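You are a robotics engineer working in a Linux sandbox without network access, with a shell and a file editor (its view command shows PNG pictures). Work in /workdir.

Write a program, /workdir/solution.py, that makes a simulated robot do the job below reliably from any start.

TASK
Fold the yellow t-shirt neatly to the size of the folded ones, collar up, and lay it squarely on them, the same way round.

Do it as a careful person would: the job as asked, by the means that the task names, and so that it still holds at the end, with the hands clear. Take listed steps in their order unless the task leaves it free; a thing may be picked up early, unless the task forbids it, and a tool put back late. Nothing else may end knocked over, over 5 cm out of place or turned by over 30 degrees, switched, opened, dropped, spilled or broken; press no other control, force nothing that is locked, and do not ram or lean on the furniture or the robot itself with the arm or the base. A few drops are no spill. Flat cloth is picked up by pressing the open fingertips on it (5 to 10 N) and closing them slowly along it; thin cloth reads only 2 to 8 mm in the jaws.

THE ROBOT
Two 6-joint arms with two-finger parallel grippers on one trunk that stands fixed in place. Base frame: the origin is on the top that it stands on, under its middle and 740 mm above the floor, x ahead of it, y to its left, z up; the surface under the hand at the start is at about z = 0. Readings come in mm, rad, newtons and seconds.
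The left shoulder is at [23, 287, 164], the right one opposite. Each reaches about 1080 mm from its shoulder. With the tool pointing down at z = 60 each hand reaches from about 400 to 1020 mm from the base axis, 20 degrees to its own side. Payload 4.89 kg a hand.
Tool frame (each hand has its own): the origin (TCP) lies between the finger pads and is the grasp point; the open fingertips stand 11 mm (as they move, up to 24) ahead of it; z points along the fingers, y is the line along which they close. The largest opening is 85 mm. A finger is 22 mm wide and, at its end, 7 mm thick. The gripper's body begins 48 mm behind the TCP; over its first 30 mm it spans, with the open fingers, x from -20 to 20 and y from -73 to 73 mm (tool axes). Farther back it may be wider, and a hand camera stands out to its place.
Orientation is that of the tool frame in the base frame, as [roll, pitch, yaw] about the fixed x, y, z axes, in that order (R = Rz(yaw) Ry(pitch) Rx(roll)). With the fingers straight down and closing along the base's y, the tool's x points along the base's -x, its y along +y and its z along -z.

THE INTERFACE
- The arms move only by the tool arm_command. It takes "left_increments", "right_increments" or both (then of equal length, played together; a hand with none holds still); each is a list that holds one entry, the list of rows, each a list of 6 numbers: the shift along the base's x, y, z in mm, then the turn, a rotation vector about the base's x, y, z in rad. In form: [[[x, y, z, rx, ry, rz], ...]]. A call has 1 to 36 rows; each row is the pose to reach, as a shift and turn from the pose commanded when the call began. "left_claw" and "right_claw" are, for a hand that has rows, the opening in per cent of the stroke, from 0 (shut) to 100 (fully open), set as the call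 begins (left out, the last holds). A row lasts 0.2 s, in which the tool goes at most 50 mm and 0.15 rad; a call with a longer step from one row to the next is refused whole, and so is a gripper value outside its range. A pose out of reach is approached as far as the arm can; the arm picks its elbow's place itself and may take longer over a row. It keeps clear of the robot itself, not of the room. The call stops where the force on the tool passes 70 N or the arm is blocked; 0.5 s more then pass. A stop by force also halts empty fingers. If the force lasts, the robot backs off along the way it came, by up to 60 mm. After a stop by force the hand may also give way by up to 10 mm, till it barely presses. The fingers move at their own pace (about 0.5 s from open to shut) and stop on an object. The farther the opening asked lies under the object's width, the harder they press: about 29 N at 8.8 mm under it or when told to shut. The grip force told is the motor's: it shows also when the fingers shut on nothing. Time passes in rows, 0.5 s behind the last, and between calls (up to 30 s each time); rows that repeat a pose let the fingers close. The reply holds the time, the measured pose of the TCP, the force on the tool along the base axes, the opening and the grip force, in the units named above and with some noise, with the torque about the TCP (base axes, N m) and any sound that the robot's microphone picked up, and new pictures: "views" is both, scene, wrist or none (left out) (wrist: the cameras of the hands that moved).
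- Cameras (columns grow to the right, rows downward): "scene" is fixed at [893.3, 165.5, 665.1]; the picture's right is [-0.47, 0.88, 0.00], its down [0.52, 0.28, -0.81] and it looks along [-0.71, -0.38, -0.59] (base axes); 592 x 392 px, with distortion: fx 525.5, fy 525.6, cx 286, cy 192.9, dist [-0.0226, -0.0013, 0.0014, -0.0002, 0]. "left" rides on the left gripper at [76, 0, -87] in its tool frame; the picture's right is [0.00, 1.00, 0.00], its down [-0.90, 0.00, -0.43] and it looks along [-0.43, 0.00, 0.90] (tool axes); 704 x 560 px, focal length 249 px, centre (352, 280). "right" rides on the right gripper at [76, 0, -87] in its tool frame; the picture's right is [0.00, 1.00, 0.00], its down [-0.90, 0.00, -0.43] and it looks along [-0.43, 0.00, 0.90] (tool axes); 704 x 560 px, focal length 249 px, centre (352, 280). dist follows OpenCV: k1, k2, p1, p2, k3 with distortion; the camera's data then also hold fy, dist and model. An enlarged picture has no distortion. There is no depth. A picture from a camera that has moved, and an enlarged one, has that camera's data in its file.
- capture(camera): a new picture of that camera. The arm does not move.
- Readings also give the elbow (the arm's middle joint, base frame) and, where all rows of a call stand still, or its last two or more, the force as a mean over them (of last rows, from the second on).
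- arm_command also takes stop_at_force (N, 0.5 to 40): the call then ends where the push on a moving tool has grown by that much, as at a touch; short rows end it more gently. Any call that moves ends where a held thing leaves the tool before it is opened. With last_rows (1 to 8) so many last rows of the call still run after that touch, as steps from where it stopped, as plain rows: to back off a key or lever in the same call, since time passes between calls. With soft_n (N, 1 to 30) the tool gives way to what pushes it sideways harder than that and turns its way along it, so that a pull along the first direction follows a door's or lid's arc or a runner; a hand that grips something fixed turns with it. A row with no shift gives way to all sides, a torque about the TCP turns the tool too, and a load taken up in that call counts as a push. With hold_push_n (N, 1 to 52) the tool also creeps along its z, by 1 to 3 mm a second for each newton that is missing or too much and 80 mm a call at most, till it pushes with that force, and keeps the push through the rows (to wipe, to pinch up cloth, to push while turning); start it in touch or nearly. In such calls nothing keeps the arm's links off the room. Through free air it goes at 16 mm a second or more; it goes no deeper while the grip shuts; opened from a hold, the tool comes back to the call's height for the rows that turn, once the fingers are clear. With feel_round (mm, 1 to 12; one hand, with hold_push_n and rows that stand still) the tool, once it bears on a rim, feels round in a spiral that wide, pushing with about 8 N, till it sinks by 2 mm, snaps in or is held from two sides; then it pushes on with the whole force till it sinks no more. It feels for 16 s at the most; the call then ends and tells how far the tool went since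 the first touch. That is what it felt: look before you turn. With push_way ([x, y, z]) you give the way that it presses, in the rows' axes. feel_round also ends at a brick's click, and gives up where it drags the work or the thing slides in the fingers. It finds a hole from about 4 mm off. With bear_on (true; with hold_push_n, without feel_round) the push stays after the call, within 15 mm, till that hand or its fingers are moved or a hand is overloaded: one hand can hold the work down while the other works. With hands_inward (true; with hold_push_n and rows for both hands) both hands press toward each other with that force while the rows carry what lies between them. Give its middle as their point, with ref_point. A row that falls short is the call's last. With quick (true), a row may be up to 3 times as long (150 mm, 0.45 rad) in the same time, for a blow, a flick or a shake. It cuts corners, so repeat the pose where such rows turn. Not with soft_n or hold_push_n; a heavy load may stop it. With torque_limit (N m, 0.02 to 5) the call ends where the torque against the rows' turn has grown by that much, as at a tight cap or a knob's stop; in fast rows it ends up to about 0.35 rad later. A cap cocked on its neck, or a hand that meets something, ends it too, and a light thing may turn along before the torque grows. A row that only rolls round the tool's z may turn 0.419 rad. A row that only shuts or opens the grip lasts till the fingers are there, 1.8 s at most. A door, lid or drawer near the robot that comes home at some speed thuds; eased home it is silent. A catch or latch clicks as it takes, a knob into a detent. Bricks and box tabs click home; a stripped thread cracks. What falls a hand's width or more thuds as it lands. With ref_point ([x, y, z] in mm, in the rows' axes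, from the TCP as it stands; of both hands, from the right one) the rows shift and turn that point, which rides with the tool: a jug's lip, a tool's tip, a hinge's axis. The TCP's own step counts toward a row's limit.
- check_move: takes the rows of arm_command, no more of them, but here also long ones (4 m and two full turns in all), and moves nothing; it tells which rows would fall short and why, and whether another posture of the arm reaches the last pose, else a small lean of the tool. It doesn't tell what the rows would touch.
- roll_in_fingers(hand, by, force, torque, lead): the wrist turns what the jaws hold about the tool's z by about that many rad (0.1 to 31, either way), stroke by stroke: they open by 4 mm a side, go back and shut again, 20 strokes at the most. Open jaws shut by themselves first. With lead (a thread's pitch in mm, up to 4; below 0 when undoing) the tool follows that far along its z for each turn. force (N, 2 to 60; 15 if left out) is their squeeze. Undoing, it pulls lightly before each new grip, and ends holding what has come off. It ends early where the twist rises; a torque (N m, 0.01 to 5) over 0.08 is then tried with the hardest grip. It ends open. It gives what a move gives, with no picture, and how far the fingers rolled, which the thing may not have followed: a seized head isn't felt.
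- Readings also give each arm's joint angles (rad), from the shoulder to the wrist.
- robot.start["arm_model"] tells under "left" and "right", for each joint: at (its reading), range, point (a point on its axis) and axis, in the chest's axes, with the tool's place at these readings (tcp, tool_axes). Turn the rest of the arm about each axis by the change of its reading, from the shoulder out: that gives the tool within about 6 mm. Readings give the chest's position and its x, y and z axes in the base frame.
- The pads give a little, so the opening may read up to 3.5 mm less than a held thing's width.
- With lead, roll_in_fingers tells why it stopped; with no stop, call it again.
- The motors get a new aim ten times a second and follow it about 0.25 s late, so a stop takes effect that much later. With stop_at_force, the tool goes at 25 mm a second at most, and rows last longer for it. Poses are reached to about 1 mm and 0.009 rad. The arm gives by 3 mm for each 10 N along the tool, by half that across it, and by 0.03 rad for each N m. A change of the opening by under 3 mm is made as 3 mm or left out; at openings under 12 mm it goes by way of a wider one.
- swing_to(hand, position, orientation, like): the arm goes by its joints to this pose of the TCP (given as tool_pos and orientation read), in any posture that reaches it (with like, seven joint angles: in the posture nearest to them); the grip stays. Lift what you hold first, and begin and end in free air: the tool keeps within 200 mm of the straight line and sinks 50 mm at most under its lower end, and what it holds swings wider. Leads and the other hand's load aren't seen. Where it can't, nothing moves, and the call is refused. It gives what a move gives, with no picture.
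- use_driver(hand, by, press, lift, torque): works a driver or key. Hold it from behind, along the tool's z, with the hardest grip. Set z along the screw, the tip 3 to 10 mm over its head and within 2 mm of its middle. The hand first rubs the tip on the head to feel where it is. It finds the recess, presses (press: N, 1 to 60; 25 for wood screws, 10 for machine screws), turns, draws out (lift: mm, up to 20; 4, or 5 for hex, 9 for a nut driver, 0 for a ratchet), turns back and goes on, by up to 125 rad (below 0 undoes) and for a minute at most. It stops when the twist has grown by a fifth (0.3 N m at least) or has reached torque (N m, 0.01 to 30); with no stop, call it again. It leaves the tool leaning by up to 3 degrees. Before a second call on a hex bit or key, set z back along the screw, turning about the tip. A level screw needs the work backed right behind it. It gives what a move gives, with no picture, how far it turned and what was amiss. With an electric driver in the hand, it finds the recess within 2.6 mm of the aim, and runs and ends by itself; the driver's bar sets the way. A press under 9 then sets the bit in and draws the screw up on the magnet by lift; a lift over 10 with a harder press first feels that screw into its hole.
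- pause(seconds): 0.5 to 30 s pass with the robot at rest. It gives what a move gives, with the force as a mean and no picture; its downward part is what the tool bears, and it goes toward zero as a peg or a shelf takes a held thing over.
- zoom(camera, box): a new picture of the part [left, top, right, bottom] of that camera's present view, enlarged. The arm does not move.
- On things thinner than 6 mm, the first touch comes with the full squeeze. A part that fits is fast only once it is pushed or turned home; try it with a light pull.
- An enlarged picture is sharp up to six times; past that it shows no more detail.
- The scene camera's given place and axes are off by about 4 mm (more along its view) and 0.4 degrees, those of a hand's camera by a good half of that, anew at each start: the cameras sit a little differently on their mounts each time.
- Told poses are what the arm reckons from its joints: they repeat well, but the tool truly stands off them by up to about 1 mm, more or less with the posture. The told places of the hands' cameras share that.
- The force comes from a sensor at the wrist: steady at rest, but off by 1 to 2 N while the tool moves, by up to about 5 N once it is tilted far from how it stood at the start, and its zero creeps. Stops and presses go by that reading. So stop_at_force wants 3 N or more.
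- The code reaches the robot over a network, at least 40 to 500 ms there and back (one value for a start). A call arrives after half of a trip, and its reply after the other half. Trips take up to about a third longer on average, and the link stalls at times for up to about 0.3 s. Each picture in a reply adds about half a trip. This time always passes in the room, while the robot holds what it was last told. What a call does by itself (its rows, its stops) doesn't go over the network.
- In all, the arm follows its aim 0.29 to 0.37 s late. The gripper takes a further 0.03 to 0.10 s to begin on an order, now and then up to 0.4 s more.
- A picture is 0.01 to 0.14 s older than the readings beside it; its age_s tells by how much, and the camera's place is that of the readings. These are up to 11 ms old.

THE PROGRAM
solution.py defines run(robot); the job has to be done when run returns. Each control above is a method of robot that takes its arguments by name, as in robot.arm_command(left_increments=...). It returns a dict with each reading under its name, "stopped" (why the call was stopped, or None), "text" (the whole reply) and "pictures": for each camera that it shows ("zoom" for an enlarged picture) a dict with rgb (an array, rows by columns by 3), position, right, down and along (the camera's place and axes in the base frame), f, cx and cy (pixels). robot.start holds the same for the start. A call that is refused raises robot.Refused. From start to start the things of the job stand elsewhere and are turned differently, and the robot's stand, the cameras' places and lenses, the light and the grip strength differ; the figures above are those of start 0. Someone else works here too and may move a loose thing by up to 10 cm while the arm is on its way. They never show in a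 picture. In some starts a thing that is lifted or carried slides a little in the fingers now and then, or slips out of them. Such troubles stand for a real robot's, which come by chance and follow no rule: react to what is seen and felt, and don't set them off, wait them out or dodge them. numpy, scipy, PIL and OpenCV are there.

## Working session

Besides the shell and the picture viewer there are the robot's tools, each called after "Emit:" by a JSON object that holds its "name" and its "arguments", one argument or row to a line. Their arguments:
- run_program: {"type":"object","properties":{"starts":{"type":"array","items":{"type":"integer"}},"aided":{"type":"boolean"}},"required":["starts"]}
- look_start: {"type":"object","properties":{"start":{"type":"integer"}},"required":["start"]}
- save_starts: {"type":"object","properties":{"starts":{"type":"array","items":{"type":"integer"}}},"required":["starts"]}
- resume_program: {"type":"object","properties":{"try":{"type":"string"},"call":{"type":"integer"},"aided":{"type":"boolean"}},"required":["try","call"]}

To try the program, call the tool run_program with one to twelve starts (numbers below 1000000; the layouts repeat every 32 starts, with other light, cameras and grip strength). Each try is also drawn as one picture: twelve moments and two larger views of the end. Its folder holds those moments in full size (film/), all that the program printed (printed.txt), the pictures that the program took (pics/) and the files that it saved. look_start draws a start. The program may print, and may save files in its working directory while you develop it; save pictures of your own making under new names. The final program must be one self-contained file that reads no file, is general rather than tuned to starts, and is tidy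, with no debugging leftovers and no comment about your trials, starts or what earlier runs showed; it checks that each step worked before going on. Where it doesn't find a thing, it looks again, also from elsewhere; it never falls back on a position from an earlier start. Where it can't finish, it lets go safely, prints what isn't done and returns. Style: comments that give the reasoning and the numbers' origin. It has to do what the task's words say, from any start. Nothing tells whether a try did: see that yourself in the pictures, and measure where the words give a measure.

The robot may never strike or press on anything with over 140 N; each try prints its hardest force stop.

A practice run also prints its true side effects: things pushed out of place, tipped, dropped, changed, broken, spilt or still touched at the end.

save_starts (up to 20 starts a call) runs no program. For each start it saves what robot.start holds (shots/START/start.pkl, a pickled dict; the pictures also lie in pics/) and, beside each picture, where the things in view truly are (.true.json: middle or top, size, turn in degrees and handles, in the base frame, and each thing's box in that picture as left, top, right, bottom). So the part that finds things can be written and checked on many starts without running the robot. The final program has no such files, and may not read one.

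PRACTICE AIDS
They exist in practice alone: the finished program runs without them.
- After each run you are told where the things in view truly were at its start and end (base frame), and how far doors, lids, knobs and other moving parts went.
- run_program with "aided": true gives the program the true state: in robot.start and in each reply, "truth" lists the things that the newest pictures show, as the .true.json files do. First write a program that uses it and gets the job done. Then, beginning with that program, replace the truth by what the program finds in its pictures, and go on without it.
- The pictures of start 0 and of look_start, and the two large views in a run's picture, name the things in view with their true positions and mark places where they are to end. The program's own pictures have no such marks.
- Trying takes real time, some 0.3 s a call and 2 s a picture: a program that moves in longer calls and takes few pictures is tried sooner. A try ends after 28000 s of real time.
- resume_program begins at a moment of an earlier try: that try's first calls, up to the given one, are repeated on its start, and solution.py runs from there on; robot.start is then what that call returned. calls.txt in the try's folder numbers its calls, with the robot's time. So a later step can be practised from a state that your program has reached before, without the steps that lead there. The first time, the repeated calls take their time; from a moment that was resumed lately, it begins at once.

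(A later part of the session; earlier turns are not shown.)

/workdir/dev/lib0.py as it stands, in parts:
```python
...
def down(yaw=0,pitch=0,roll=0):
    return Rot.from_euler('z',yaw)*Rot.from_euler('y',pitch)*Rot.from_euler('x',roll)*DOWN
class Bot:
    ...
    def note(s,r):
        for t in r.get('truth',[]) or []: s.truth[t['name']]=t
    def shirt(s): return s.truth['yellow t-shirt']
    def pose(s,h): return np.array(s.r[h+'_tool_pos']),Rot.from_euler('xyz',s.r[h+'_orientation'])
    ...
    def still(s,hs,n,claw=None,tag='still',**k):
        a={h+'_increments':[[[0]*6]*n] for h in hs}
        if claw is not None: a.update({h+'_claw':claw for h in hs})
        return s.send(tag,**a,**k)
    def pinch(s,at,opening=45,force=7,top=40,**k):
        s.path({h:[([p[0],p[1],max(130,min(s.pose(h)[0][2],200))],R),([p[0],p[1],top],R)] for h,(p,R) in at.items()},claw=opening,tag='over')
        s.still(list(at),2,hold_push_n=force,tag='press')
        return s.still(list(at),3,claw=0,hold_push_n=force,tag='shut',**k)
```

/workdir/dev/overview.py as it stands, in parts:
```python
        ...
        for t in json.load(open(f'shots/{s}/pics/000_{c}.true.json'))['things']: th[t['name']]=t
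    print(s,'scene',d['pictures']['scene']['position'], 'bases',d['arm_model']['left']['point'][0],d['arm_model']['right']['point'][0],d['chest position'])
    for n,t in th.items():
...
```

Emit:
{"name": "run_program", "arguments": {
  "starts": [0,1,8,15],
  "aided": true
}}

```text
start 0: the program ran to its end; ended at 32 s after 10 calls; force stops 0; side effects: child tee is still touched; picture: runs/005_start0/film.png
truly, at the start (base frame, mm): yellow t-shirt middle [361.0, -59.0, 26.0], its own corners (two of the hem, then the upper outer ends) [[344.0, -52.0, 1.0], [374.0, -111.0, 1.0], [393.0, -149.0, 5.0], [300.0, 18.0, 1.0]], the middle of its top edge [353.0, -174.0, 1.0], 24% lying open; folded teal t-shirt middle [279.0, 293.0, 31.0], turned 122.0 degrees; folded blue t-shirt middle [274.0, 288.0, 10.0], turned 120.0 degrees
truly, at the end (base frame, mm): yellow t-shirt middle [321.0, -110.0, 367.0], its own corners (two of the hem, then the upper outer ends) [[322.0, -52.0, 483.0], [351.0, -40.0, 476.0], [417.0, -82.0, 211.0], [207.0, -114.0, 223.0]], the middle of its top edge [403.0, -148.0, 208.0], 15% lying open; folded teal t-shirt middle [279.0, 293.0, 31.0], turned 122.0 degrees; folded blue t-shirt middle [274.0, 288.0, 10.0], turned 120.0 degrees
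begin wall 1798397740.6941028
go real 2.2 t 1.9 | l [400.3, 249.8, 399.8] F[0.0, -0.4, 0.6] o85.0 
over real 6.1 t 5.0 | r [354.0, -155.0, 50.3] F[0.0, 0.1, 0.0] o37.8 
press real 11.8 t 6.5 | r [354.2, -155.2, 45.4] F[-0.1, 0.5, 0.1] o37.8 
shut real 42.3 t 10.5 | r [354.7, -154.7, 30.7] F[-0.4, -0.2, 6.1] o3.1 
drag real 50.9 t 16.3 | r [300.1, -266.4, 181.7] F[-0.2, 0.5, 0.0] o3.1 stopped in row 25 (right hand): the arm was blocked; the commanded pose is now the measured one
go real 17.1 t 18.6 | r [311.3, -304.1, 147.6] F[0.2, 0.2, -0.4] o85.0 stopped in row 3 (right hand): the arm was blocked; the commanded pose is now the measured one
{'name': 'yellow t-shirt', 'centre': [299.0, -175.0, 18.0], 'corners': [[384.0, -324.0, 10.0], [318.0, 15.0, 9.0], [251.0, 21.0, 14.0], [318.0, -348.0, 2.0]], 'top_z': 52.0, 'own_corners': [[248.0, 17.0, 2.0], [344.0, -38.0, 2.0], [379.0, -180.0, 3.0], [233.0, -202.0, 1.0]], 'lies_open': 0.33, 'neck': [341.0, -321.0, 2.0]}
over real 6.1 t 22.0 | r [251.8, 2.3, 45.6] F[-0.1, 0.4, -0.2] o37.8 
press real 9.7 t 23.5 | r [252.1, 2.1, 40.2] F[0.2, 0.0, 0.1] o37.8 
shut real 27.5 t 26.7 | r [252.5, 2.7, 31.0] F[-0.9, -0.7, 6.7] o3.1 
lift real 35.3 t 31.9 | r [299.2, -100.5, 617.2] F[0.2, 0.5, -0.7] o2.7 
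{'name': 'yellow t-shirt', 'centre': [311.0, -87.0, 367.0], 'corners': [[414.0, -48.0, 220.0], [186.0, -46.0, 241.0], [178.0, -62.0, 254.0], [378.0, -145.0, 198.0]], 'top_z': 606.0, 'own_corners': [[320.0, -47.0, 486.0], [350.0, -36.0, 478.0], [402.0, -45.0, 211.0], [194.0, -57.0, 231.0]], 'lies_open': 0.11, 'neck': [378.0, -111.0, 201.0]}
end wall 1798397949.6078005

start 1: the program ran to its end; ended at 32 s after 10 calls; force stops 0; side effects: none; picture: runs/005_start1/film.png
truly, at the start (base frame, mm): yellow t-shirt middle [243.0, 7.0, 26.0], its own corners (two of the hem, then the upper outer ends) [[224.0, 6.0, 1.0], [279.0, -32.0, 1.0], [314.0, -55.0, 5.0], [152.0, 46.0, 1.0]], the middle of its top edge [292.0, -97.0, 1.0], 24% lying open; folded teal t-shirt middle [338.0, 373.0, 31.0], turned 104.0 degrees; folded blue t-shirt middle [328.0, 360.0, 10.0], turned 101.0 degrees
truly, at the end (base frame, mm): yellow t-shirt middle [280.0, -268.0, 14.0], its own corners (two of the hem, then the upper outer ends) [[232.0, -61.0, 8.0], [267.0, -80.0, 1.0], [361.0, -230.0, 6.0], [202.0, -256.0, 2.0]], the middle of its top edge [307.0, -406.0, 5.0], 41% lying open; folded teal t-shirt middle [338.0, 373.0, 31.0], turned 104.0 degrees; folded blue t-shirt middle [328.0, 360.0, 10.0], turned 101.0 degrees
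begin wall 1798397738.2267623
go real 1.5 t 1.4 | l [399.5, 249.7, 399.9] F[0.4, -0.1, -0.5] o85.1 
over real 5.9 t 4.8 | r [283.4, -78.9, 50.1] F[0.5, 0.5, 0.3] o38.7 
press real 7.1 t 6.0 | r [283.8, -79.2, 46.1] F[0.2, 0.1, 0.6] o38.7 
shut real 50.1 t 10.6 | r [283.8, -79.0, 30.7] F[-1.4, 0.4, 6.2] o3.5 
drag real 57.1 t 16.7 | r [299.0, -420.1, 48.5] F[0.3, 0.2, 0.3] o3.5 
go real 16.1 t 20.5 | r [330.6, -200.4, 499.9] F[0.7, 0.2, -0.1] o84.8 
{'name': 'yellow t-shirt', 'centre': [280.0, -268.0, 14.0], 'corners': [[387.0, -112.0, 23.0], [232.0, -62.0, 9.0], [246.0, -417.0, 6.0], [360.0, -424.0, 10.0]], 'top_z': 56.0, 'own_corners': [[232.0, -62.0, 9.0], [267.0, -80.0, 1.0], [361.0, -230.0, 6.0], [202.0, -256.0, 2.0]], 'lies_open': 0.41, 'neck': [307.0, -406.0, 5.0]}
over real 4.9 t 23.9 | r [235.7, -76.4, 44.9] F[-0.1, -0.1, 1.1] o38.7 
press real 8.0 t 25.1 | r [235.4, -76.6, 42.2] F[-0.2, 0.0, 0.2] o38.7 
shut real 12.8 t 26.9 | r [235.4, -76.7, 35.9] F[0.2, 0.1, 0.4] o0.0 
lift real 11.9 t 31.3 | r [300.6, -100.1, 619.7] F[0.1, 0.5, 0.3] o0.0 
{'name': 'yellow t-shirt', 'centre': [280.0, -268.0, 14.0], 'corners': [[387.0, -112.0, 23.0], [232.0, -61.0, 8.0], [246.0, -417.0, 6.0], [360.0, -424.0, 10.0]], 'top_z': 56.0, 'own_corners': [[232.0, -61.0, 8.0], [267.0, -80.0, 1.0], [361.0, -230.0, 6.0], [202.0, -256.0, 2.0]], 'lies_open': 0.41, 'neck': [307.0, -406.0, 5.0]}
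end wall 1798397913.735949

start 8: the program ran to its end; ended at 30 s after 10 calls; force stops 0; side effects: none; picture: runs/005_start8/film.png
truly, at the start (base frame, mm): yellow t-shirt middle [299.0, -2.0, 26.0], its own corners (two of the hem, then the upper outer ends) [[282.0, 4.0, 1.0], [317.0, -53.0, 1.0], [339.0, -89.0, 5.0], [232.0, 70.0, 1.0]], the middle of its top edge [302.0, -117.0, 1.0], 24% lying open; folded teal t-shirt middle [287.0, 251.0, 31.0], turned 85.0 degrees; folded blue t-shirt middle [278.0, 253.0, 10.0], turned 82.0 degrees
truly, at the end (base frame, mm): yellow t-shirt middle [291.0, -266.0, 14.0], its own corners (two of the hem, then the upper outer ends) [[252.0, -64.0, 3.0], [356.0, -78.0, 9.0], [384.0, -264.0, 1.0], [225.0, -248.0, 1.0]], the middle of its top edge [302.0, -444.0, 2.0], 38% lying open; folded teal t-shirt middle [287.0, 251.0, 31.0], turned 85.0 degrees; folded blue t-shirt middle [278.0, 253.0, 10.0], turned 82.0 degrees
begin wall 1798397740.8552053
go real 1.9 t 1.7 | l [399.4, 250.3, 399.8] F[-0.2, -0.1, -0.1] o85.1 
over real 6.0 t 4.8 | r [301.7, -97.7, 50.0] F[0.3, 0.1, 0.2] o38.4 
press real 9.6 t 5.8 | r [301.3, -97.6, 45.8] F[-0.1, 0.1, 0.5] o38.4 
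shut real 42.6 t 9.7 | r [302.0, -97.6, 30.7] F[0.1, -0.4, 5.9] o3.2 
drag real 55.1 t 15.8 | r [299.4, -420.4, 47.6] F[0.2, 0.8, 0.1] o3.2 
go real 14.9 t 19.5 | r [329.3, -200.1, 500.1] F[-0.4, 0.0, -0.2] o85.1 
{'name': 'yellow t-shirt', 'centre': [291.0, -266.0, 14.0], 'corners': [[357.0, -446.0, 1.0], [362.0, -79.0, 2.0], [203.0, -93.0, 8.0], [259.0, -435.0, 6.0]], 'top_z': 47.0, 'own_corners': [[252.0, -64.0, 3.0], [355.0, -78.0, 9.0], [384.0, -264.0, 1.0], [225.0, -248.0, 1.0]], 'lies_open': 0.38, 'neck': [302.0, -444.0, 2.0]}
over real 3.1 t 22.7 | r [351.0, -92.7, 45.2] F[0.0, 0.1, 0.2] o38.4 
press real 1.1 t 23.8 | r [351.1, -92.6, 40.8] F[0.0, 0.1, 0.0] o38.4 
shut real 8.5 t 25.2 | r [351.4, -92.7, 35.6] F[0.1, 0.1, 0.3] o0.0 
lift real 9.7 t 29.6 | r [300.0, -99.2, 620.2] F[0.1, 0.3, -0.3] o0.0 
{'name': 'yellow t-shirt', 'centre': [291.0, -266.0, 14.0], 'corners': [[357.0, -446.0, 1.0], [363.0, -79.0, 2.0], [203.0, -93.0, 8.0], [259.0, -435.0, 6.0]], 'top_z': 47.0, 'own_corners': [[252.0, -64.0, 3.0], [356.0, -78.0, 9.0], [384.0, -264.0, 1.0], [225.0, -248.0, 1.0]], 'lies_open': 0.38, 'neck': [302.0, -444.0, 2.0]}
end wall 1798397893.2554111

start 15: the program ran to its end; ended at 30 s after 10 calls; force stops 0; side effects: child tee is still touched; picture: runs/005_start15/film.png
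truly, at the start (base frame, mm): yellow t-shirt middle [370.0, -73.0, 26.0], its own corners (two of the hem, then the upper outer ends) [[353.0, -66.0, 1.0], [385.0, -124.0, 1.0], [406.0, -161.0, 5.0], [306.0, 3.0, 1.0]], the middle of its top edge [367.0, -188.0, 1.0], 24% lying open; folded teal t-shirt middle [300.0, 351.0, 31.0], turned 101.0 degrees; folded blue t-shirt middle [290.0, 339.0, 10.0], turned 98.0 degrees
truly, at the end (base frame, mm): yellow t-shirt middle [305.0, -90.0, 318.0], its own corners (two of the hem, then the upper outer ends) [[363.0, -92.0, 417.0], [353.0, -103.0, 512.0], [323.0, -64.0, 222.0], [202.0, -59.0, 182.0]], the middle of its top edge [335.0, -114.0, 182.0], 16% lying open; folded teal t-shirt middle [300.0, 351.0, 31.0], turned 101.0 degrees; folded blue t-shirt middle [290.0, 339.0, 10.0], turned 98.0 degrees
begin wall 1798397740.735847
go real 1.9 t 1.6 | l [399.8, 250.2, 399.3] F[0.0, 0.1, 0.1] o85.1 
over real 6.0 t 4.9 | r [367.3, -168.3, 50.5] F[-0.4, -0.4, 1.3] o38.9 
press real 10.7 t 6.2 | r [367.0, -168.4, 46.5] F[-0.1, -0.3, 0.4] o38.9 
shut real 46.6 t 10.1 | r [367.8, -168.8, 31.3] F[-0.8, -0.7, 6.1] o3.6 
drag real 53.3 t 15.9 | r [299.5, -247.2, 200.6] F[-0.2, 0.0, -0.6] o3.6 stopped in row 26 (right hand): the arm was blocked; the commanded pose is now the measured one
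go real 11.0 t 17.0 | r [299.3, -253.9, 194.3] F[-0.2, -0.1, 0.5] o85.1 stopped in row 2 (right hand): the arm was blocked (upper arm on something outside); the commanded pose is now the measured one
{'name': 'yellow t-shirt', 'centre': [294.0, -189.0, 16.0], 'corners': [[334.0, -9.0, 5.0], [219.0, -1.0, 2.0], [239.0, -310.0, 8.0], [386.0, -339.0, 2.0]], 'top_z': 57.0, 'own_corners': [[261.0, 6.0, 2.0], [313.0, -37.0, 1.0], [366.0, -227.0, 1.0], [226.0, -207.0, 1.0]], 'lies_open': 0.34, 'neck': [346.0, -316.0, 2.0]}
over real 7.3 t 20.1 | r [263.0, -8.6, 45.3] F[-0.3, 0.0, 0.5] o38.3 
press real 7.0 t 21.4 | r [263.1, -8.5, 41.2] F[-0.9, 0.0, 0.7] o38.3 
shut real 26.5 t 24.9 | r [263.4, -8.5, 32.2] F[-0.7, -1.0, 6.5] o2.0 
lift real 33.2 t 29.8 | r [299.7, -100.4, 617.8] F[-0.6, 0.4, -0.4] o2.0 
{'name': 'yellow t-shirt', 'centre': [293.0, -81.0, 319.0], 'corners': [[386.0, -97.0, 305.0], [352.0, -20.0, 225.0], [168.0, -47.0, 197.0], [224.0, -143.0, 193.0]], 'top_z': 601.0, 'own_corners': [[359.0, -82.0, 416.0], [350.0, -98.0, 511.0], [306.0, -49.0, 224.0], [177.0, -57.0, 188.0]], 'lies_open': 0.16, 'neck': [320.0, -97.0, 181.0]}
end wall 1798397944.3171213
```

View /workdir/runs/005_start8/film.png

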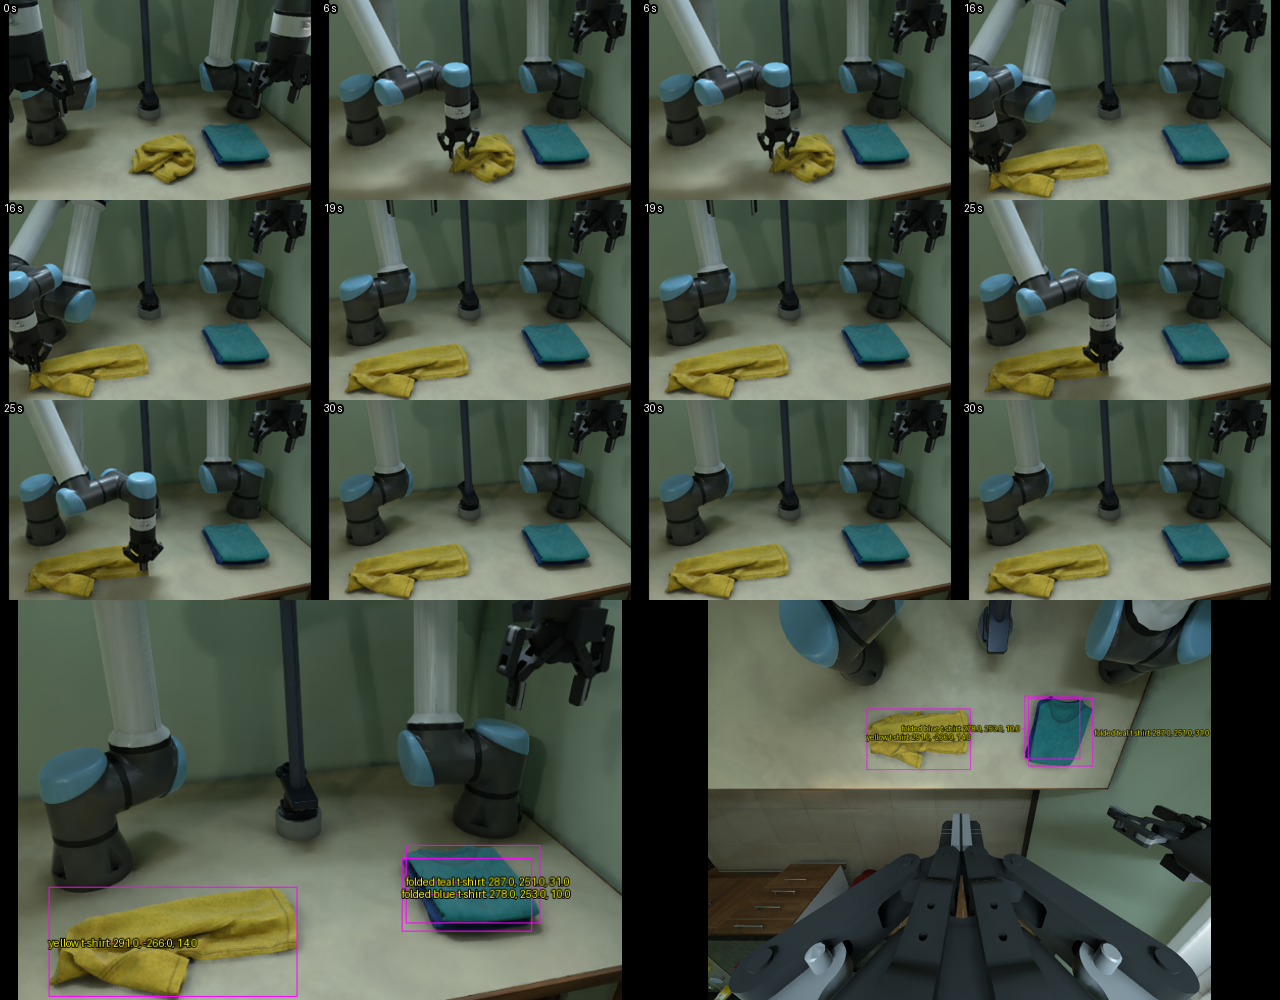

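```bash
cd /workdir; ls runs/005_start1/pics; python3 -c "
import cv2,numpy as np
a=[cv2.imread('runs/005_start%d/pics/006_right.png'%n) for n in (1,8)]+[cv2.imread('runs/005_start%d/pics/010_right.png'%n) for n in (0,15)]
cv2.imwrite('tmp/a.png',np.vstack([np.hstack(a[:2]),np.hstack(a[2:])]))"
```

```text
000_left.json
000_left.png
000_right.json
000_right.png
000_scene.json
000_scene.png
008_right.json
008_right.png
008_scene.json
008_scene.png
011_right.json
011_right.png
013_right.json
013_right.png
013_scene.json
013_scene.png[ WARN:0@0.011] global loadsave.cpp:275 findDecoder imread_('runs/005_start1/pics/006_right.png'): can't open/read file: check file path/integrity
[ WARN:0@0.011] global loadsave.cpp:275 findDecoder imread_('runs/005_start8/pics/006_right.png'): can't open/read file: check file path/integrity
[ WARN:0@0.011] global loadsave.cpp:275 findDecoder imread_('runs/005_start0/pics/010_right.png'): can't open/read file: check file path/integrity
[ WARN:0@0.011] global loadsave.cpp:275 findDecoder imread_('runs/005_start15/pics/010_right.png'): can't open/read file: check file path/integrity
Traceback (most recent call last):
  File "<string>", line 4, in <module>
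    cv2.imwrite('tmp/a.png',np.vstack([np.hstack(a[:2]),np.hstack(a[2:])]))
    ~~~~~~~~~~~^^^^^^^^^^^^^^^^^^^^^^^^^^^^^^^^^^^^^^^^^^^^^^^^^^^^^^^^^^^^
cv2.error: OpenCV(4.12.0) :-1: error: (-5:Bad argument) in function 'imwrite'
> Overload resolution failed:
>  - img data type = object is not supported
>  - Expected Ptr<cv::UMat> for argument 'img'
```

View /workdir/tmp/a.png

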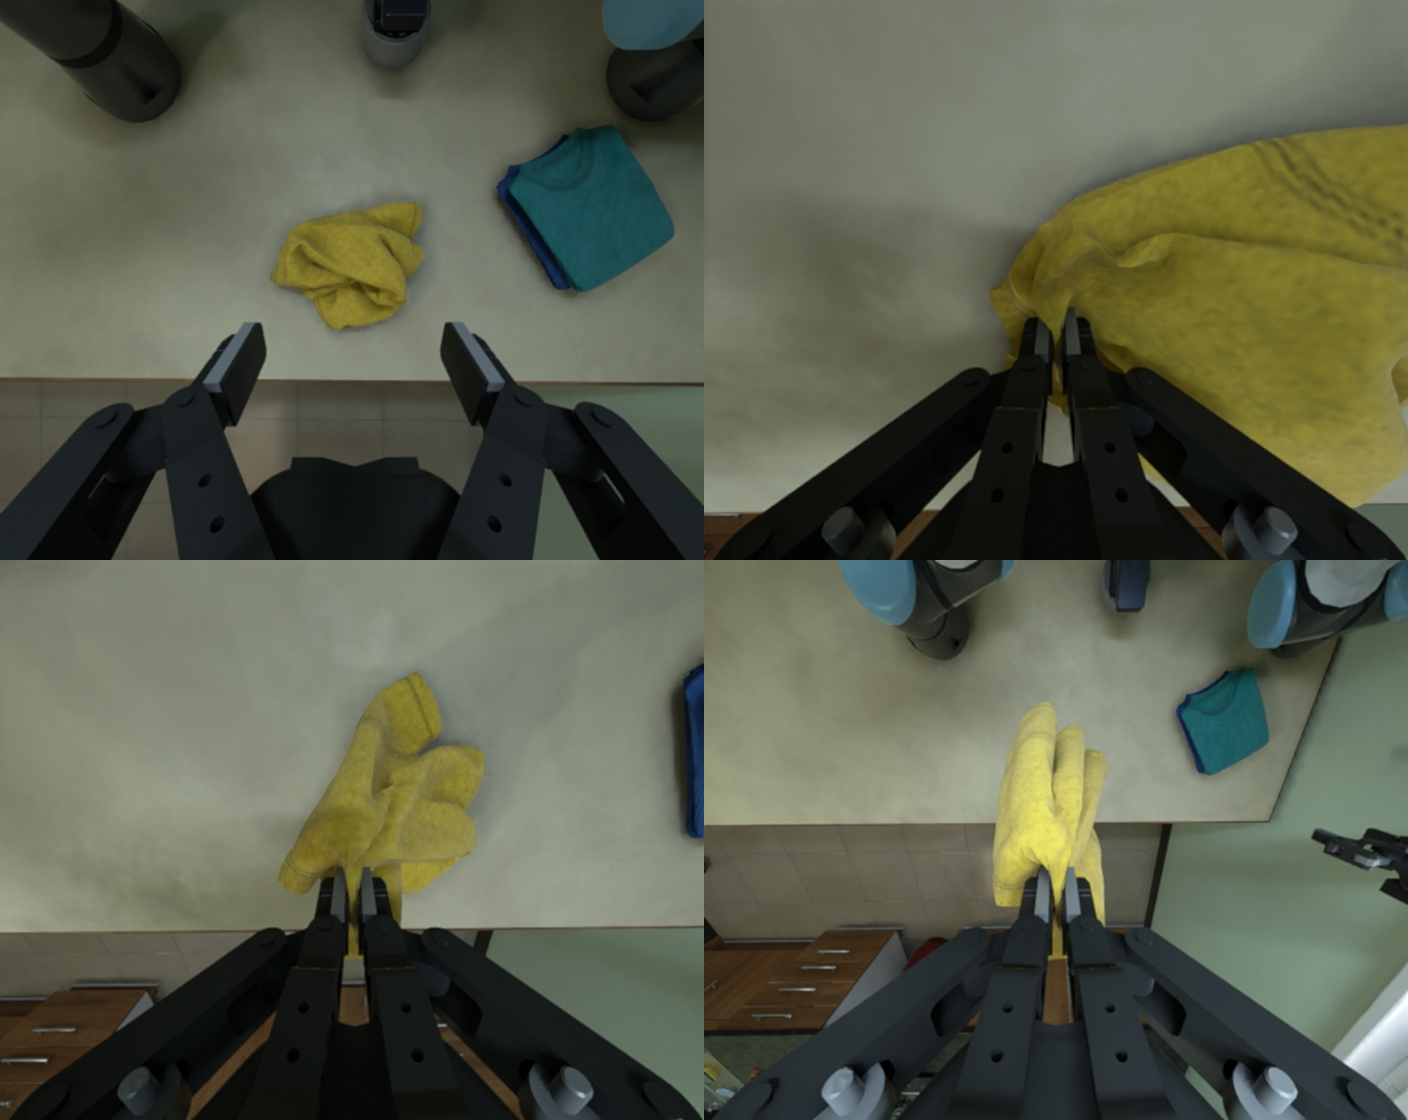

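```bash
cd /workdir; cat > dev/util.py <<'E'
import numpy as np,cv2,json,glob,os
def load(path):
    path=path.replace('.png','')
    d=json.load(open(path+'.json')); d={k:(np.array(v) if isinstance(v,list) else v) for k,v in d.items()}
    d['rgb']=cv2.imread(path+'.png')[:,:,::-1].copy(); return d
def project(c,P):
    Q=np.asarray(P,float)-c['position']; z=Q@c['along']; z=np.where(z>1,z,np.nan); x=Q@c['right']/z; y=Q@c['down']/z
    if c.get('dist') is not None:
        k1,k2,p1,p2,k3=c['dist']; r2=x*x+y*y; r2=np.where(r2<1.5,r2,np.nan); g=1+k1*r2+k2*r2**2+k3*r2**3
        x,y=x*g+2*p1*x*y+p2*(r2+2*x*x),y*g+p1*(r2+2*y*y)+2*p2*x*y
    return np.stack([c['cx']+c['f']*x,c['cy']+c.get('fy',c['f'])*y],-1)
def ortho(c,x0,x1,y0,y1,res=2,z=0):
    X,Y=np.meshgrid(np.arange(x0,x1,res),np.arange(y0,y1,res),indexing='ij')
    uv=np.nan_to_num(project(c,np.stack([X,Y,0*X+z],-1)),nan=-99).astype(np.float32)
    return cv2.remap(c['rgb'],uv[...,0],uv[...,1],cv2.INTER_LINEAR)
def grid(im,x0,y0,res,step=100):
    im=im.copy()
    for x in range(int(np.ceil(x0/step))*step,int(x0+im.shape[0]*res),step):
        r=int((x-x0)/res); cv2.line(im,(0,r),(8,r),(255,0,0),1); cv2.putText(im,str(x),(10,r+4),0,.35,(255,0,0),1)
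        for y in range(int(np.ceil(y0/step))*step,int(y0+im.shape[1]*res),step): cv2.circle(im,(int((y-y0)/res),r),1,(255,0,0),-1)
    for y in range(int(np.ceil(y0/step))*step,int(y0+im.shape[1]*res),step):
        c=int((y-y0)/res); cv2.putText(im,str(y),(c-12,10),0,.33,(255,0,0),1)
    return im
def sheet(ims,cols,out,w=None,labels=None):
    if w: ims=[cv2.resize(i,(w,int(i.shape[0]*w/i.shape[1])),interpolation=cv2.INTER_AREA) for i in ims]
    H=max(i.shape[0] for i in ims); W=max(i.shape[1] for i in ims); n=len(ims); R=-(-n//cols)
    S=np.zeros((R*H,cols*W,3),np.uint8)
    for k,i in enumerate(ims):
        i=np.ascontiguousarray(i)
        if labels: cv2.putText(i,str(labels[k]),(3,i.shape[0]-6),0,.5,(255,255,255),3); cv2.putText(i,str(labels[k]),(3,i.shape[0]-6),0,.5,(200,0,0),1)
        S[k//cols*H:k//cols*H+i.shape[0],k%cols*W:k%cols*W+i.shape[1]]=i
    cv2.imwrite(out,S[:,:,::-1])
E
cat > tmp/t.py <<'E'
import sys; sys.path.insert(0,'dev')
from util import *
ims=[];L=[]
for s,c in ((0,'scene'),(8,'scene'),(15,'scene'),(22,'scene'),(5,'scene'),(14,'scene'),(6,'scene'),(6,'right'),(12,'right')):
    ims.append(grid(ortho(load(f'shots/{s}/pics/000_{c}'),-450,800,-700,850,3),-450,-700,3)); L.append(f'{s}{c}')
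sheet(ims,3,'tmp/a.png',labels=L)
E
python3 tmp/t.py
```

```text
(no output)
```

View /workdir/tmp/a.png

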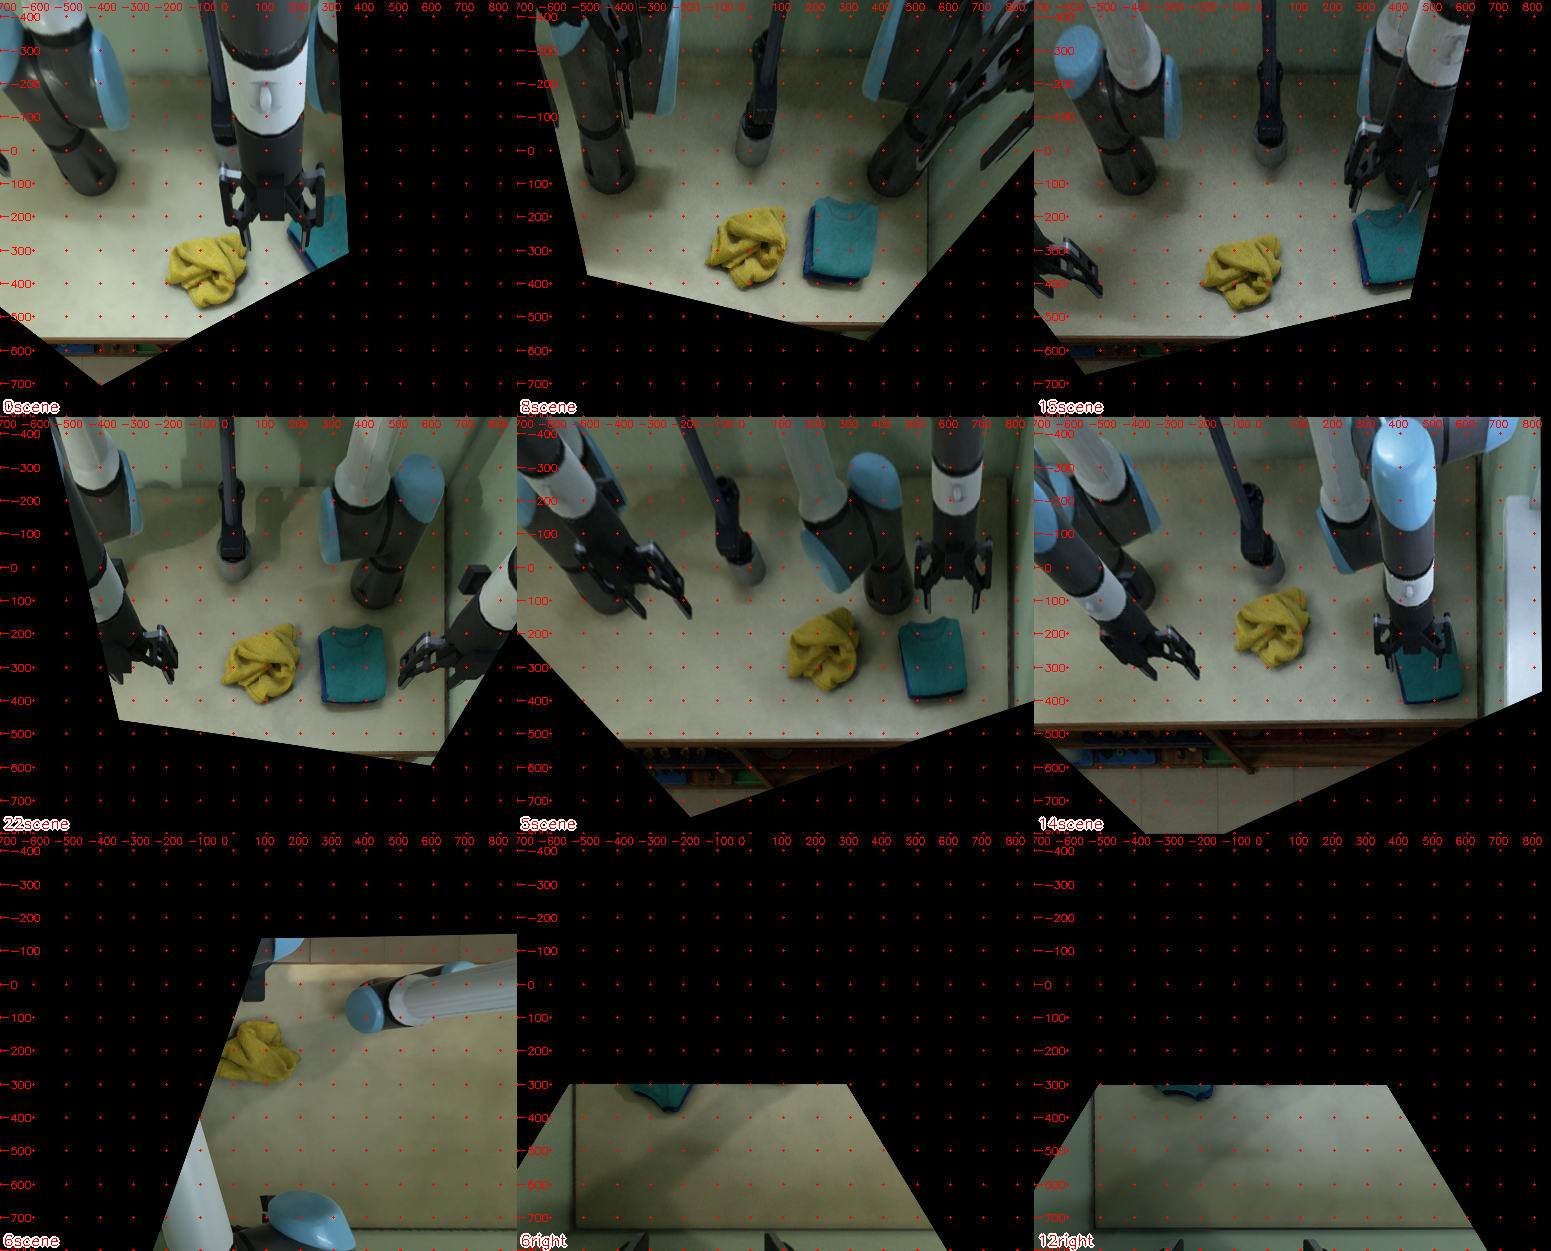

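```bash
cd /workdir; cat > dev/kin.py <<'E'
import numpy as np
from scipy.spatial.transform import Rotation as Rot
Z=np.array([0,0,1.])
def links(hand,p,R):
    """capsules (a,b,r) of the arm; None if out of reach"""
    m=1 if hand=='right' else -1
    B=np.array([60,-420*m,164.]); M=R.as_matrix(); z=M[:,2]
    W3=np.asarray(p,float)-242*z; d=W3-B; r=np.hypot(d[0],d[1])
    if r<140: return None
    a=np.arctan2(d[1],d[0])-m*np.arcsin(134/r)
    u=np.array([np.cos(a),np.sin(a),0]); v=m*np.array([-np.sin(a),np.cos(a),0])
    e=m*np.cross(z,v); n=np.linalg.norm(e)
    if n<.2: return None
    e/=n; W2=W3-100*e; W1=W2-127*v
    s,h=(W1-B)@u,(W1-B)[2]; D=np.hypot(s,h)
    if not 120<D<812: return None
    t=np.arctan2(h,s)+np.arccos((425**2+D*D-392**2)/(2*425*D))
    E=B+425*(np.cos(t)*u+np.sin(t)*Z)+7*v
    return dict(base=(B-164*Z,B+40*Z,65),sh=(B,B+150*v,62),up=(B+138*v,E+131*v,55),el=(E+150*v,E-10*v,60),fore=(E,W1,45),w1=(W1-20*v,W2,45),w2=(W2-20*e,W3,45),w3=(W3-20*z,p-90*z,45),
       cam=(p-100*z,p+M@[76,0,-87],25),jaw=(p+M@[0,-45,-60],p+M@[0,45,-60],28)),np.degrees(a),D
def box(L):
    lo=np.min([np.minimum(a,b)-r for k,(a,b,r) in L.items() if k!='base'],0); hi=np.max([np.maximum(a,b)+r for k,(a,b,r) in L.items() if k!='base'],0); return lo,hi
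def segd(a,b,c,d):
    t=np.linspace(0,1,12)[:,None]; P=a+(b-a)*t; w=d-c; s=np.clip((P-c)@w/(w@w),0,1); return np.linalg.norm(P-c-s[:,None]*w,axis=1).min()
def gap(A,B): return min((segd(a,b,c,d)-r-q,k,l) for k,(a,b,r) in A.items() for l,(c,d,q) in B.items())
POLE={'pole':(np.array([0,0,0.]),np.array([0,0,900.]),30)}
if __name__=='__main__':
    DOWN=Rot.from_euler('xyz',[np.pi,0,np.pi])
    for h,p,R in(('left',[541.2,147.7,296.1],DOWN),('right',[475.5,-296.7,344.9],DOWN),('right',[300.1,-266.4,181.7],DOWN),('right',[299.5,-247.2,200.6],DOWN),('left',[437,322.5,360.6],Rot.from_euler('xyz',[-2.868,0,3.134]))):
        L,a,D=links(h,np.array(p),R); print(h,np.round(L['fore'][0]),np.round(L['fore'][1]),a,np.round(box(L)))
    for z in (30,200,450,600):
      print('z',z,'  (right arm; left is its mirror) . ok  b back wall  s side wall  p pole  x reach')
      for x in range(50,700,50):
        row=''
        for y in range(-700,701,50):
            o=links('right',np.array([x,y,z]),DOWN)
            if o is None: row+='x'; continue
            lo,hi=box(o[0]); row+='b' if lo[0]<-215 else 'p' if gap(o[0],POLE)[0]<10 else 's' if lo[1]<-510 else '.'
        print('%4d'%x,row[:14],row[14],row[15:])
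E
python3 dev/kin.py
```

```text
left [104. 401. 586.] [479. 297. 538.] -15.47879520290534 [[-42.  75. 102.]
 [586. 482. 646.]]
right [ -20. -411.  581.] [ 372. -421.  587.] -1.4813342693443363 [[ -80. -486.  102.]
 [ 520. -201.  652.]]
right [-168. -431.  523.] [ 211. -401.  424.] 4.565722061296865 [[-239. -501.  102.]
 [ 345. -193.  583.]]
right [-158. -447.  528.] [ 220. -388.  443.] 8.827381166538695 [[-241. -517.  102.]
 [ 344. -174.  588.]]
left [-69. 376. 567.] [307. 483. 601.] 15.850628096540612 [[-131.  172.  102.]
 [ 483.  547.  658.]]
z 30   (right arm; left is its mirror) . ok  b back wall  s side wall  p pole  x reach
  50 ssxxxxxxxxbssp p ppp...pppxxxxx
 100 ssxxxxxxxxbssp p ppp...pppxxxxx
 150 ssxxxxxxxxbs.. . ......pppxxxxx
 200 sssxxxpxxbss.. . .....ppppxxxxx
 250 sssssxxx..s... . .....ppppxxxxx
 300 sssssss....... . ......pppxxxxx
 350 ssssssss...... . ........xxxxxx
 400 ssssssss...... . ........xxxxxx
 450 ssssssss...... . ........xxxxxx
 500 ssssssss...... . .......xxxxxxx
 550 ssssssss...... . .......xxxxxxx
 600 ssssssss...... . ......xxxxxxxx
 650 ssssssss...... . .....xxxxxxxxx
z 200   (right arm; left is its mirror) . ok  b back wall  s side wall  p pole  x reach
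  50 sssxxxxxxbbbbp p ppp....ppxxxxx
 100 sssxxxxxxbbbbp p ppp....ppxxxxx
 150 ssssxxxxbbbbbs s .......pxxxxxx
 200 sssppppbbbbbbs s .......pxxxxxx
 250 ssssppbbbbbbss . ......ppxxxxxx
 300 sssssbbbbbbsss . ......ppxxxxxx
 350 ssssssss..ss.. . ........xxxxxx
 400 ssssssss...... . .......xxxxxxx
 450 ssssssss...... . .......xxxxxxx
 500 ssssssss...... . ......xxxxxxxx
 550 ssssssss...... . ......xxxxxxxx
 600 ssssssss...... . .....xxxxxxxxx
 650 ssssssss...... . ....xxxxxxxxxx
z 450   (right arm; left is its mirror) . ok  b back wall  s side wall  p pole  x reach
  50 sssxxxxxxbbbsp p ppp...xxxxxxxx
 100 sssxxxxxxbbbbp p ppp...xxxxxxxx
 150 ssssxxxxbbbbbs s ......xxxxxxxx
 200 sssssppbbbbbbs s .....xxxxxxxxx
 250 ssssspbbbbbbss . .....xxxxxxxxx
 300 ssssssbbbbssss . .....xxxxxxxxx
 350 ssssssss..sss. . ....xxxxxxxxxx
 400 ssssssss...... . ....xxxxxxxxxx
 450 ssssssss...... . ...xxxxxxxxxxx
 500 ssssssss...... . ...xxxxxxxxxxx
 550 ssssssss...... . ..xxxxxxxxxxxx
 600 ssssssss...... . .xxxxxxxxxxxxx
 650 ssssssss...... . xxxxxxxxxxxxxx
z 600   (right arm; left is its mirror) . ok  b back wall  s side wall  p pole  x reach
  50 sssxxxxxxbbssp p ppxxxxxxxxxxxx
 100 sssxxxxxxbbssp p ppxxxxxxxxxxxx
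 150 ssssxxxxbbbsss . ..xxxxxxxxxxxx
 200 ssssss...ssss. . ..xxxxxxxxxxxx
 250 ssssss...ssss. . ..xxxxxxxxxxxx
 300 sssssss...s... . .xxxxxxxxxxxxx
 350 ssssssss...... . .xxxxxxxxxxxxx
 400 ssssssss...... . xxxxxxxxxxxxxx
 450 ssssssss...... x xxxxxxxxxxxxxx
 500 ssssssss.....x x xxxxxxxxxxxxxx
 550 xsssssss....xx x xxxxxxxxxxxxxx
 600 xxxsssss.xxxxx x xxxxxxxxxxxxxx
 650 xxxxxxxxxxxxxx x xxxxxxxxxxxxxx
```

```bash
cd /workdir; cat >> dev/lib0.py <<'E'
def start_index(b):
    import glob
    c=b.shirt()['centre']
    return [s for s in range(32) if np.allclose(CENTRES[s],c[:2],atol=2)][0]
def unit(v): v=np.array(v,float); return v/np.linalg.norm(v)
def closing(ang,ref):
    # tool yaw for closing direction ang (rad, base), the equivalent nearest ref
    y=ang-np.pi/2; return ref+(y-ref+np.pi/2)%np.pi-np.pi/2
E
python3 - <<'E' >> dev/lib0.py
import json
C=[]
for s in range(32):
    th={}
    for c in ('scene','left','right'):
        for t in json.load(open(f'shots/{s}/pics/000_{c}.true.json'))['things']: th[t['name']]=t
    C.append(th['yellow t-shirt']['centre'][:2])
print('CENTRES=',C)
E
cat > dev/e3.py <<'E'
def look(b,zoom=True,at=(340,-110,520)):
    b.path({'left':[(np.r_[b.pose('left')[0][:2],260],None),([420,260,380],down())],'right':[(np.r_[b.pose('right')[0][:2],260],None),(at,down(0,.2))]},views='wrist',tag='look',claw=100)
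    if zoom: r=b.robot.zoom(camera='right',box=[352-176,20,352+176,300]); b.note(r)
    print(b.shirt())
def run(robot):
    b=Bot(robot); k=start_index(b); var=VARS[k]; print('variant',k,var)
    opening,inset,mode,direc=var
    b.path({'left':[([420,260,380],down())],'right':[([400,-110,400],down(0,.2))]},views='wrist',tag='look')
    t=b.shirt(); c=np.array(t['centre'][:2]); C=np.array(t['corners'])[:,:2]
    uv=b.r['pictures']['right']; Q=np.r_[c,20]-uv['position']; u=352+249*(Q@uv['right'])/(Q@uv['along']); v=280+249*(Q@uv['down'])/(Q@uv['along'])
    robot.zoom(camera='right',box=[int(u-88),int(v-70),int(u+88),int(v+70)])
    i,j=max(((i,j) for i in range(4) for j in range(4)),key=lambda ij:np.linalg.norm(C[ij[0]]-C[ij[1]]))
    A,B=sorted([C[i],C[j]],key=lambda p:-p[1]); d=unit(B-A); ang=np.arctan2(d[1],d[0])
    A=A+d*inset; B=B-d*inset
    yaw=closing(ang+(np.pi/2 if mode else 0),0); 
    b.pinch({'left':(A,down(yaw)),'right':(B,down(yaw))},opening=opening,top=34,views='wrist')
    yaw2=yaw-ang   # hands' line turns to +x
    b.path({'left':[(np.r_[A,200],None),([150,-110,400],down(yaw2))],'right':[(np.r_[B,200],None),([490,-110,400],down(yaw2))]},tag='lift',views='scene')
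    b.path({'right':[([640,-110,400],None)]},step=10,stop_at_force=4,tag='stretch',views='both')
    L=np.linalg.norm(b.pose('left')[0]-b.pose('right')[0]); print('span',L,b.shirt())
    xl=max(300-L/2+5,95); xr=xl+L-10
    y0,y1=(-290,20) if direc>0 else (40,-240)
    b.path({h:[([x,y0-30*direc,380],None),([x,y0-10*direc,290],None),([x,y0+direc*150,130],None),([x,y1,45],None)] for h,x in(('left',xl),('right',xr))},tag='lay',hold=1,views='scene')
    b.still(['left','right'],2,claw=60)
    look(b)
    print('end wall',time.time())
VARS={0:(45,20,0,1),15:(45,20,1,1),17:(35,15,0,-1),19:(35,15,1,-1),13:(60,25,0,1),9:(60,25,1,1),8:(45,20,0,-1),26:(45,20,1,-1),25:(45,28,0,1),29:(45,28,1,1),21:(25,14,0,-1),18:(25,14,1,-1)}
E
cat dev/lib0.py dev/e3.py > solution.py
```

```text
(no output)
```

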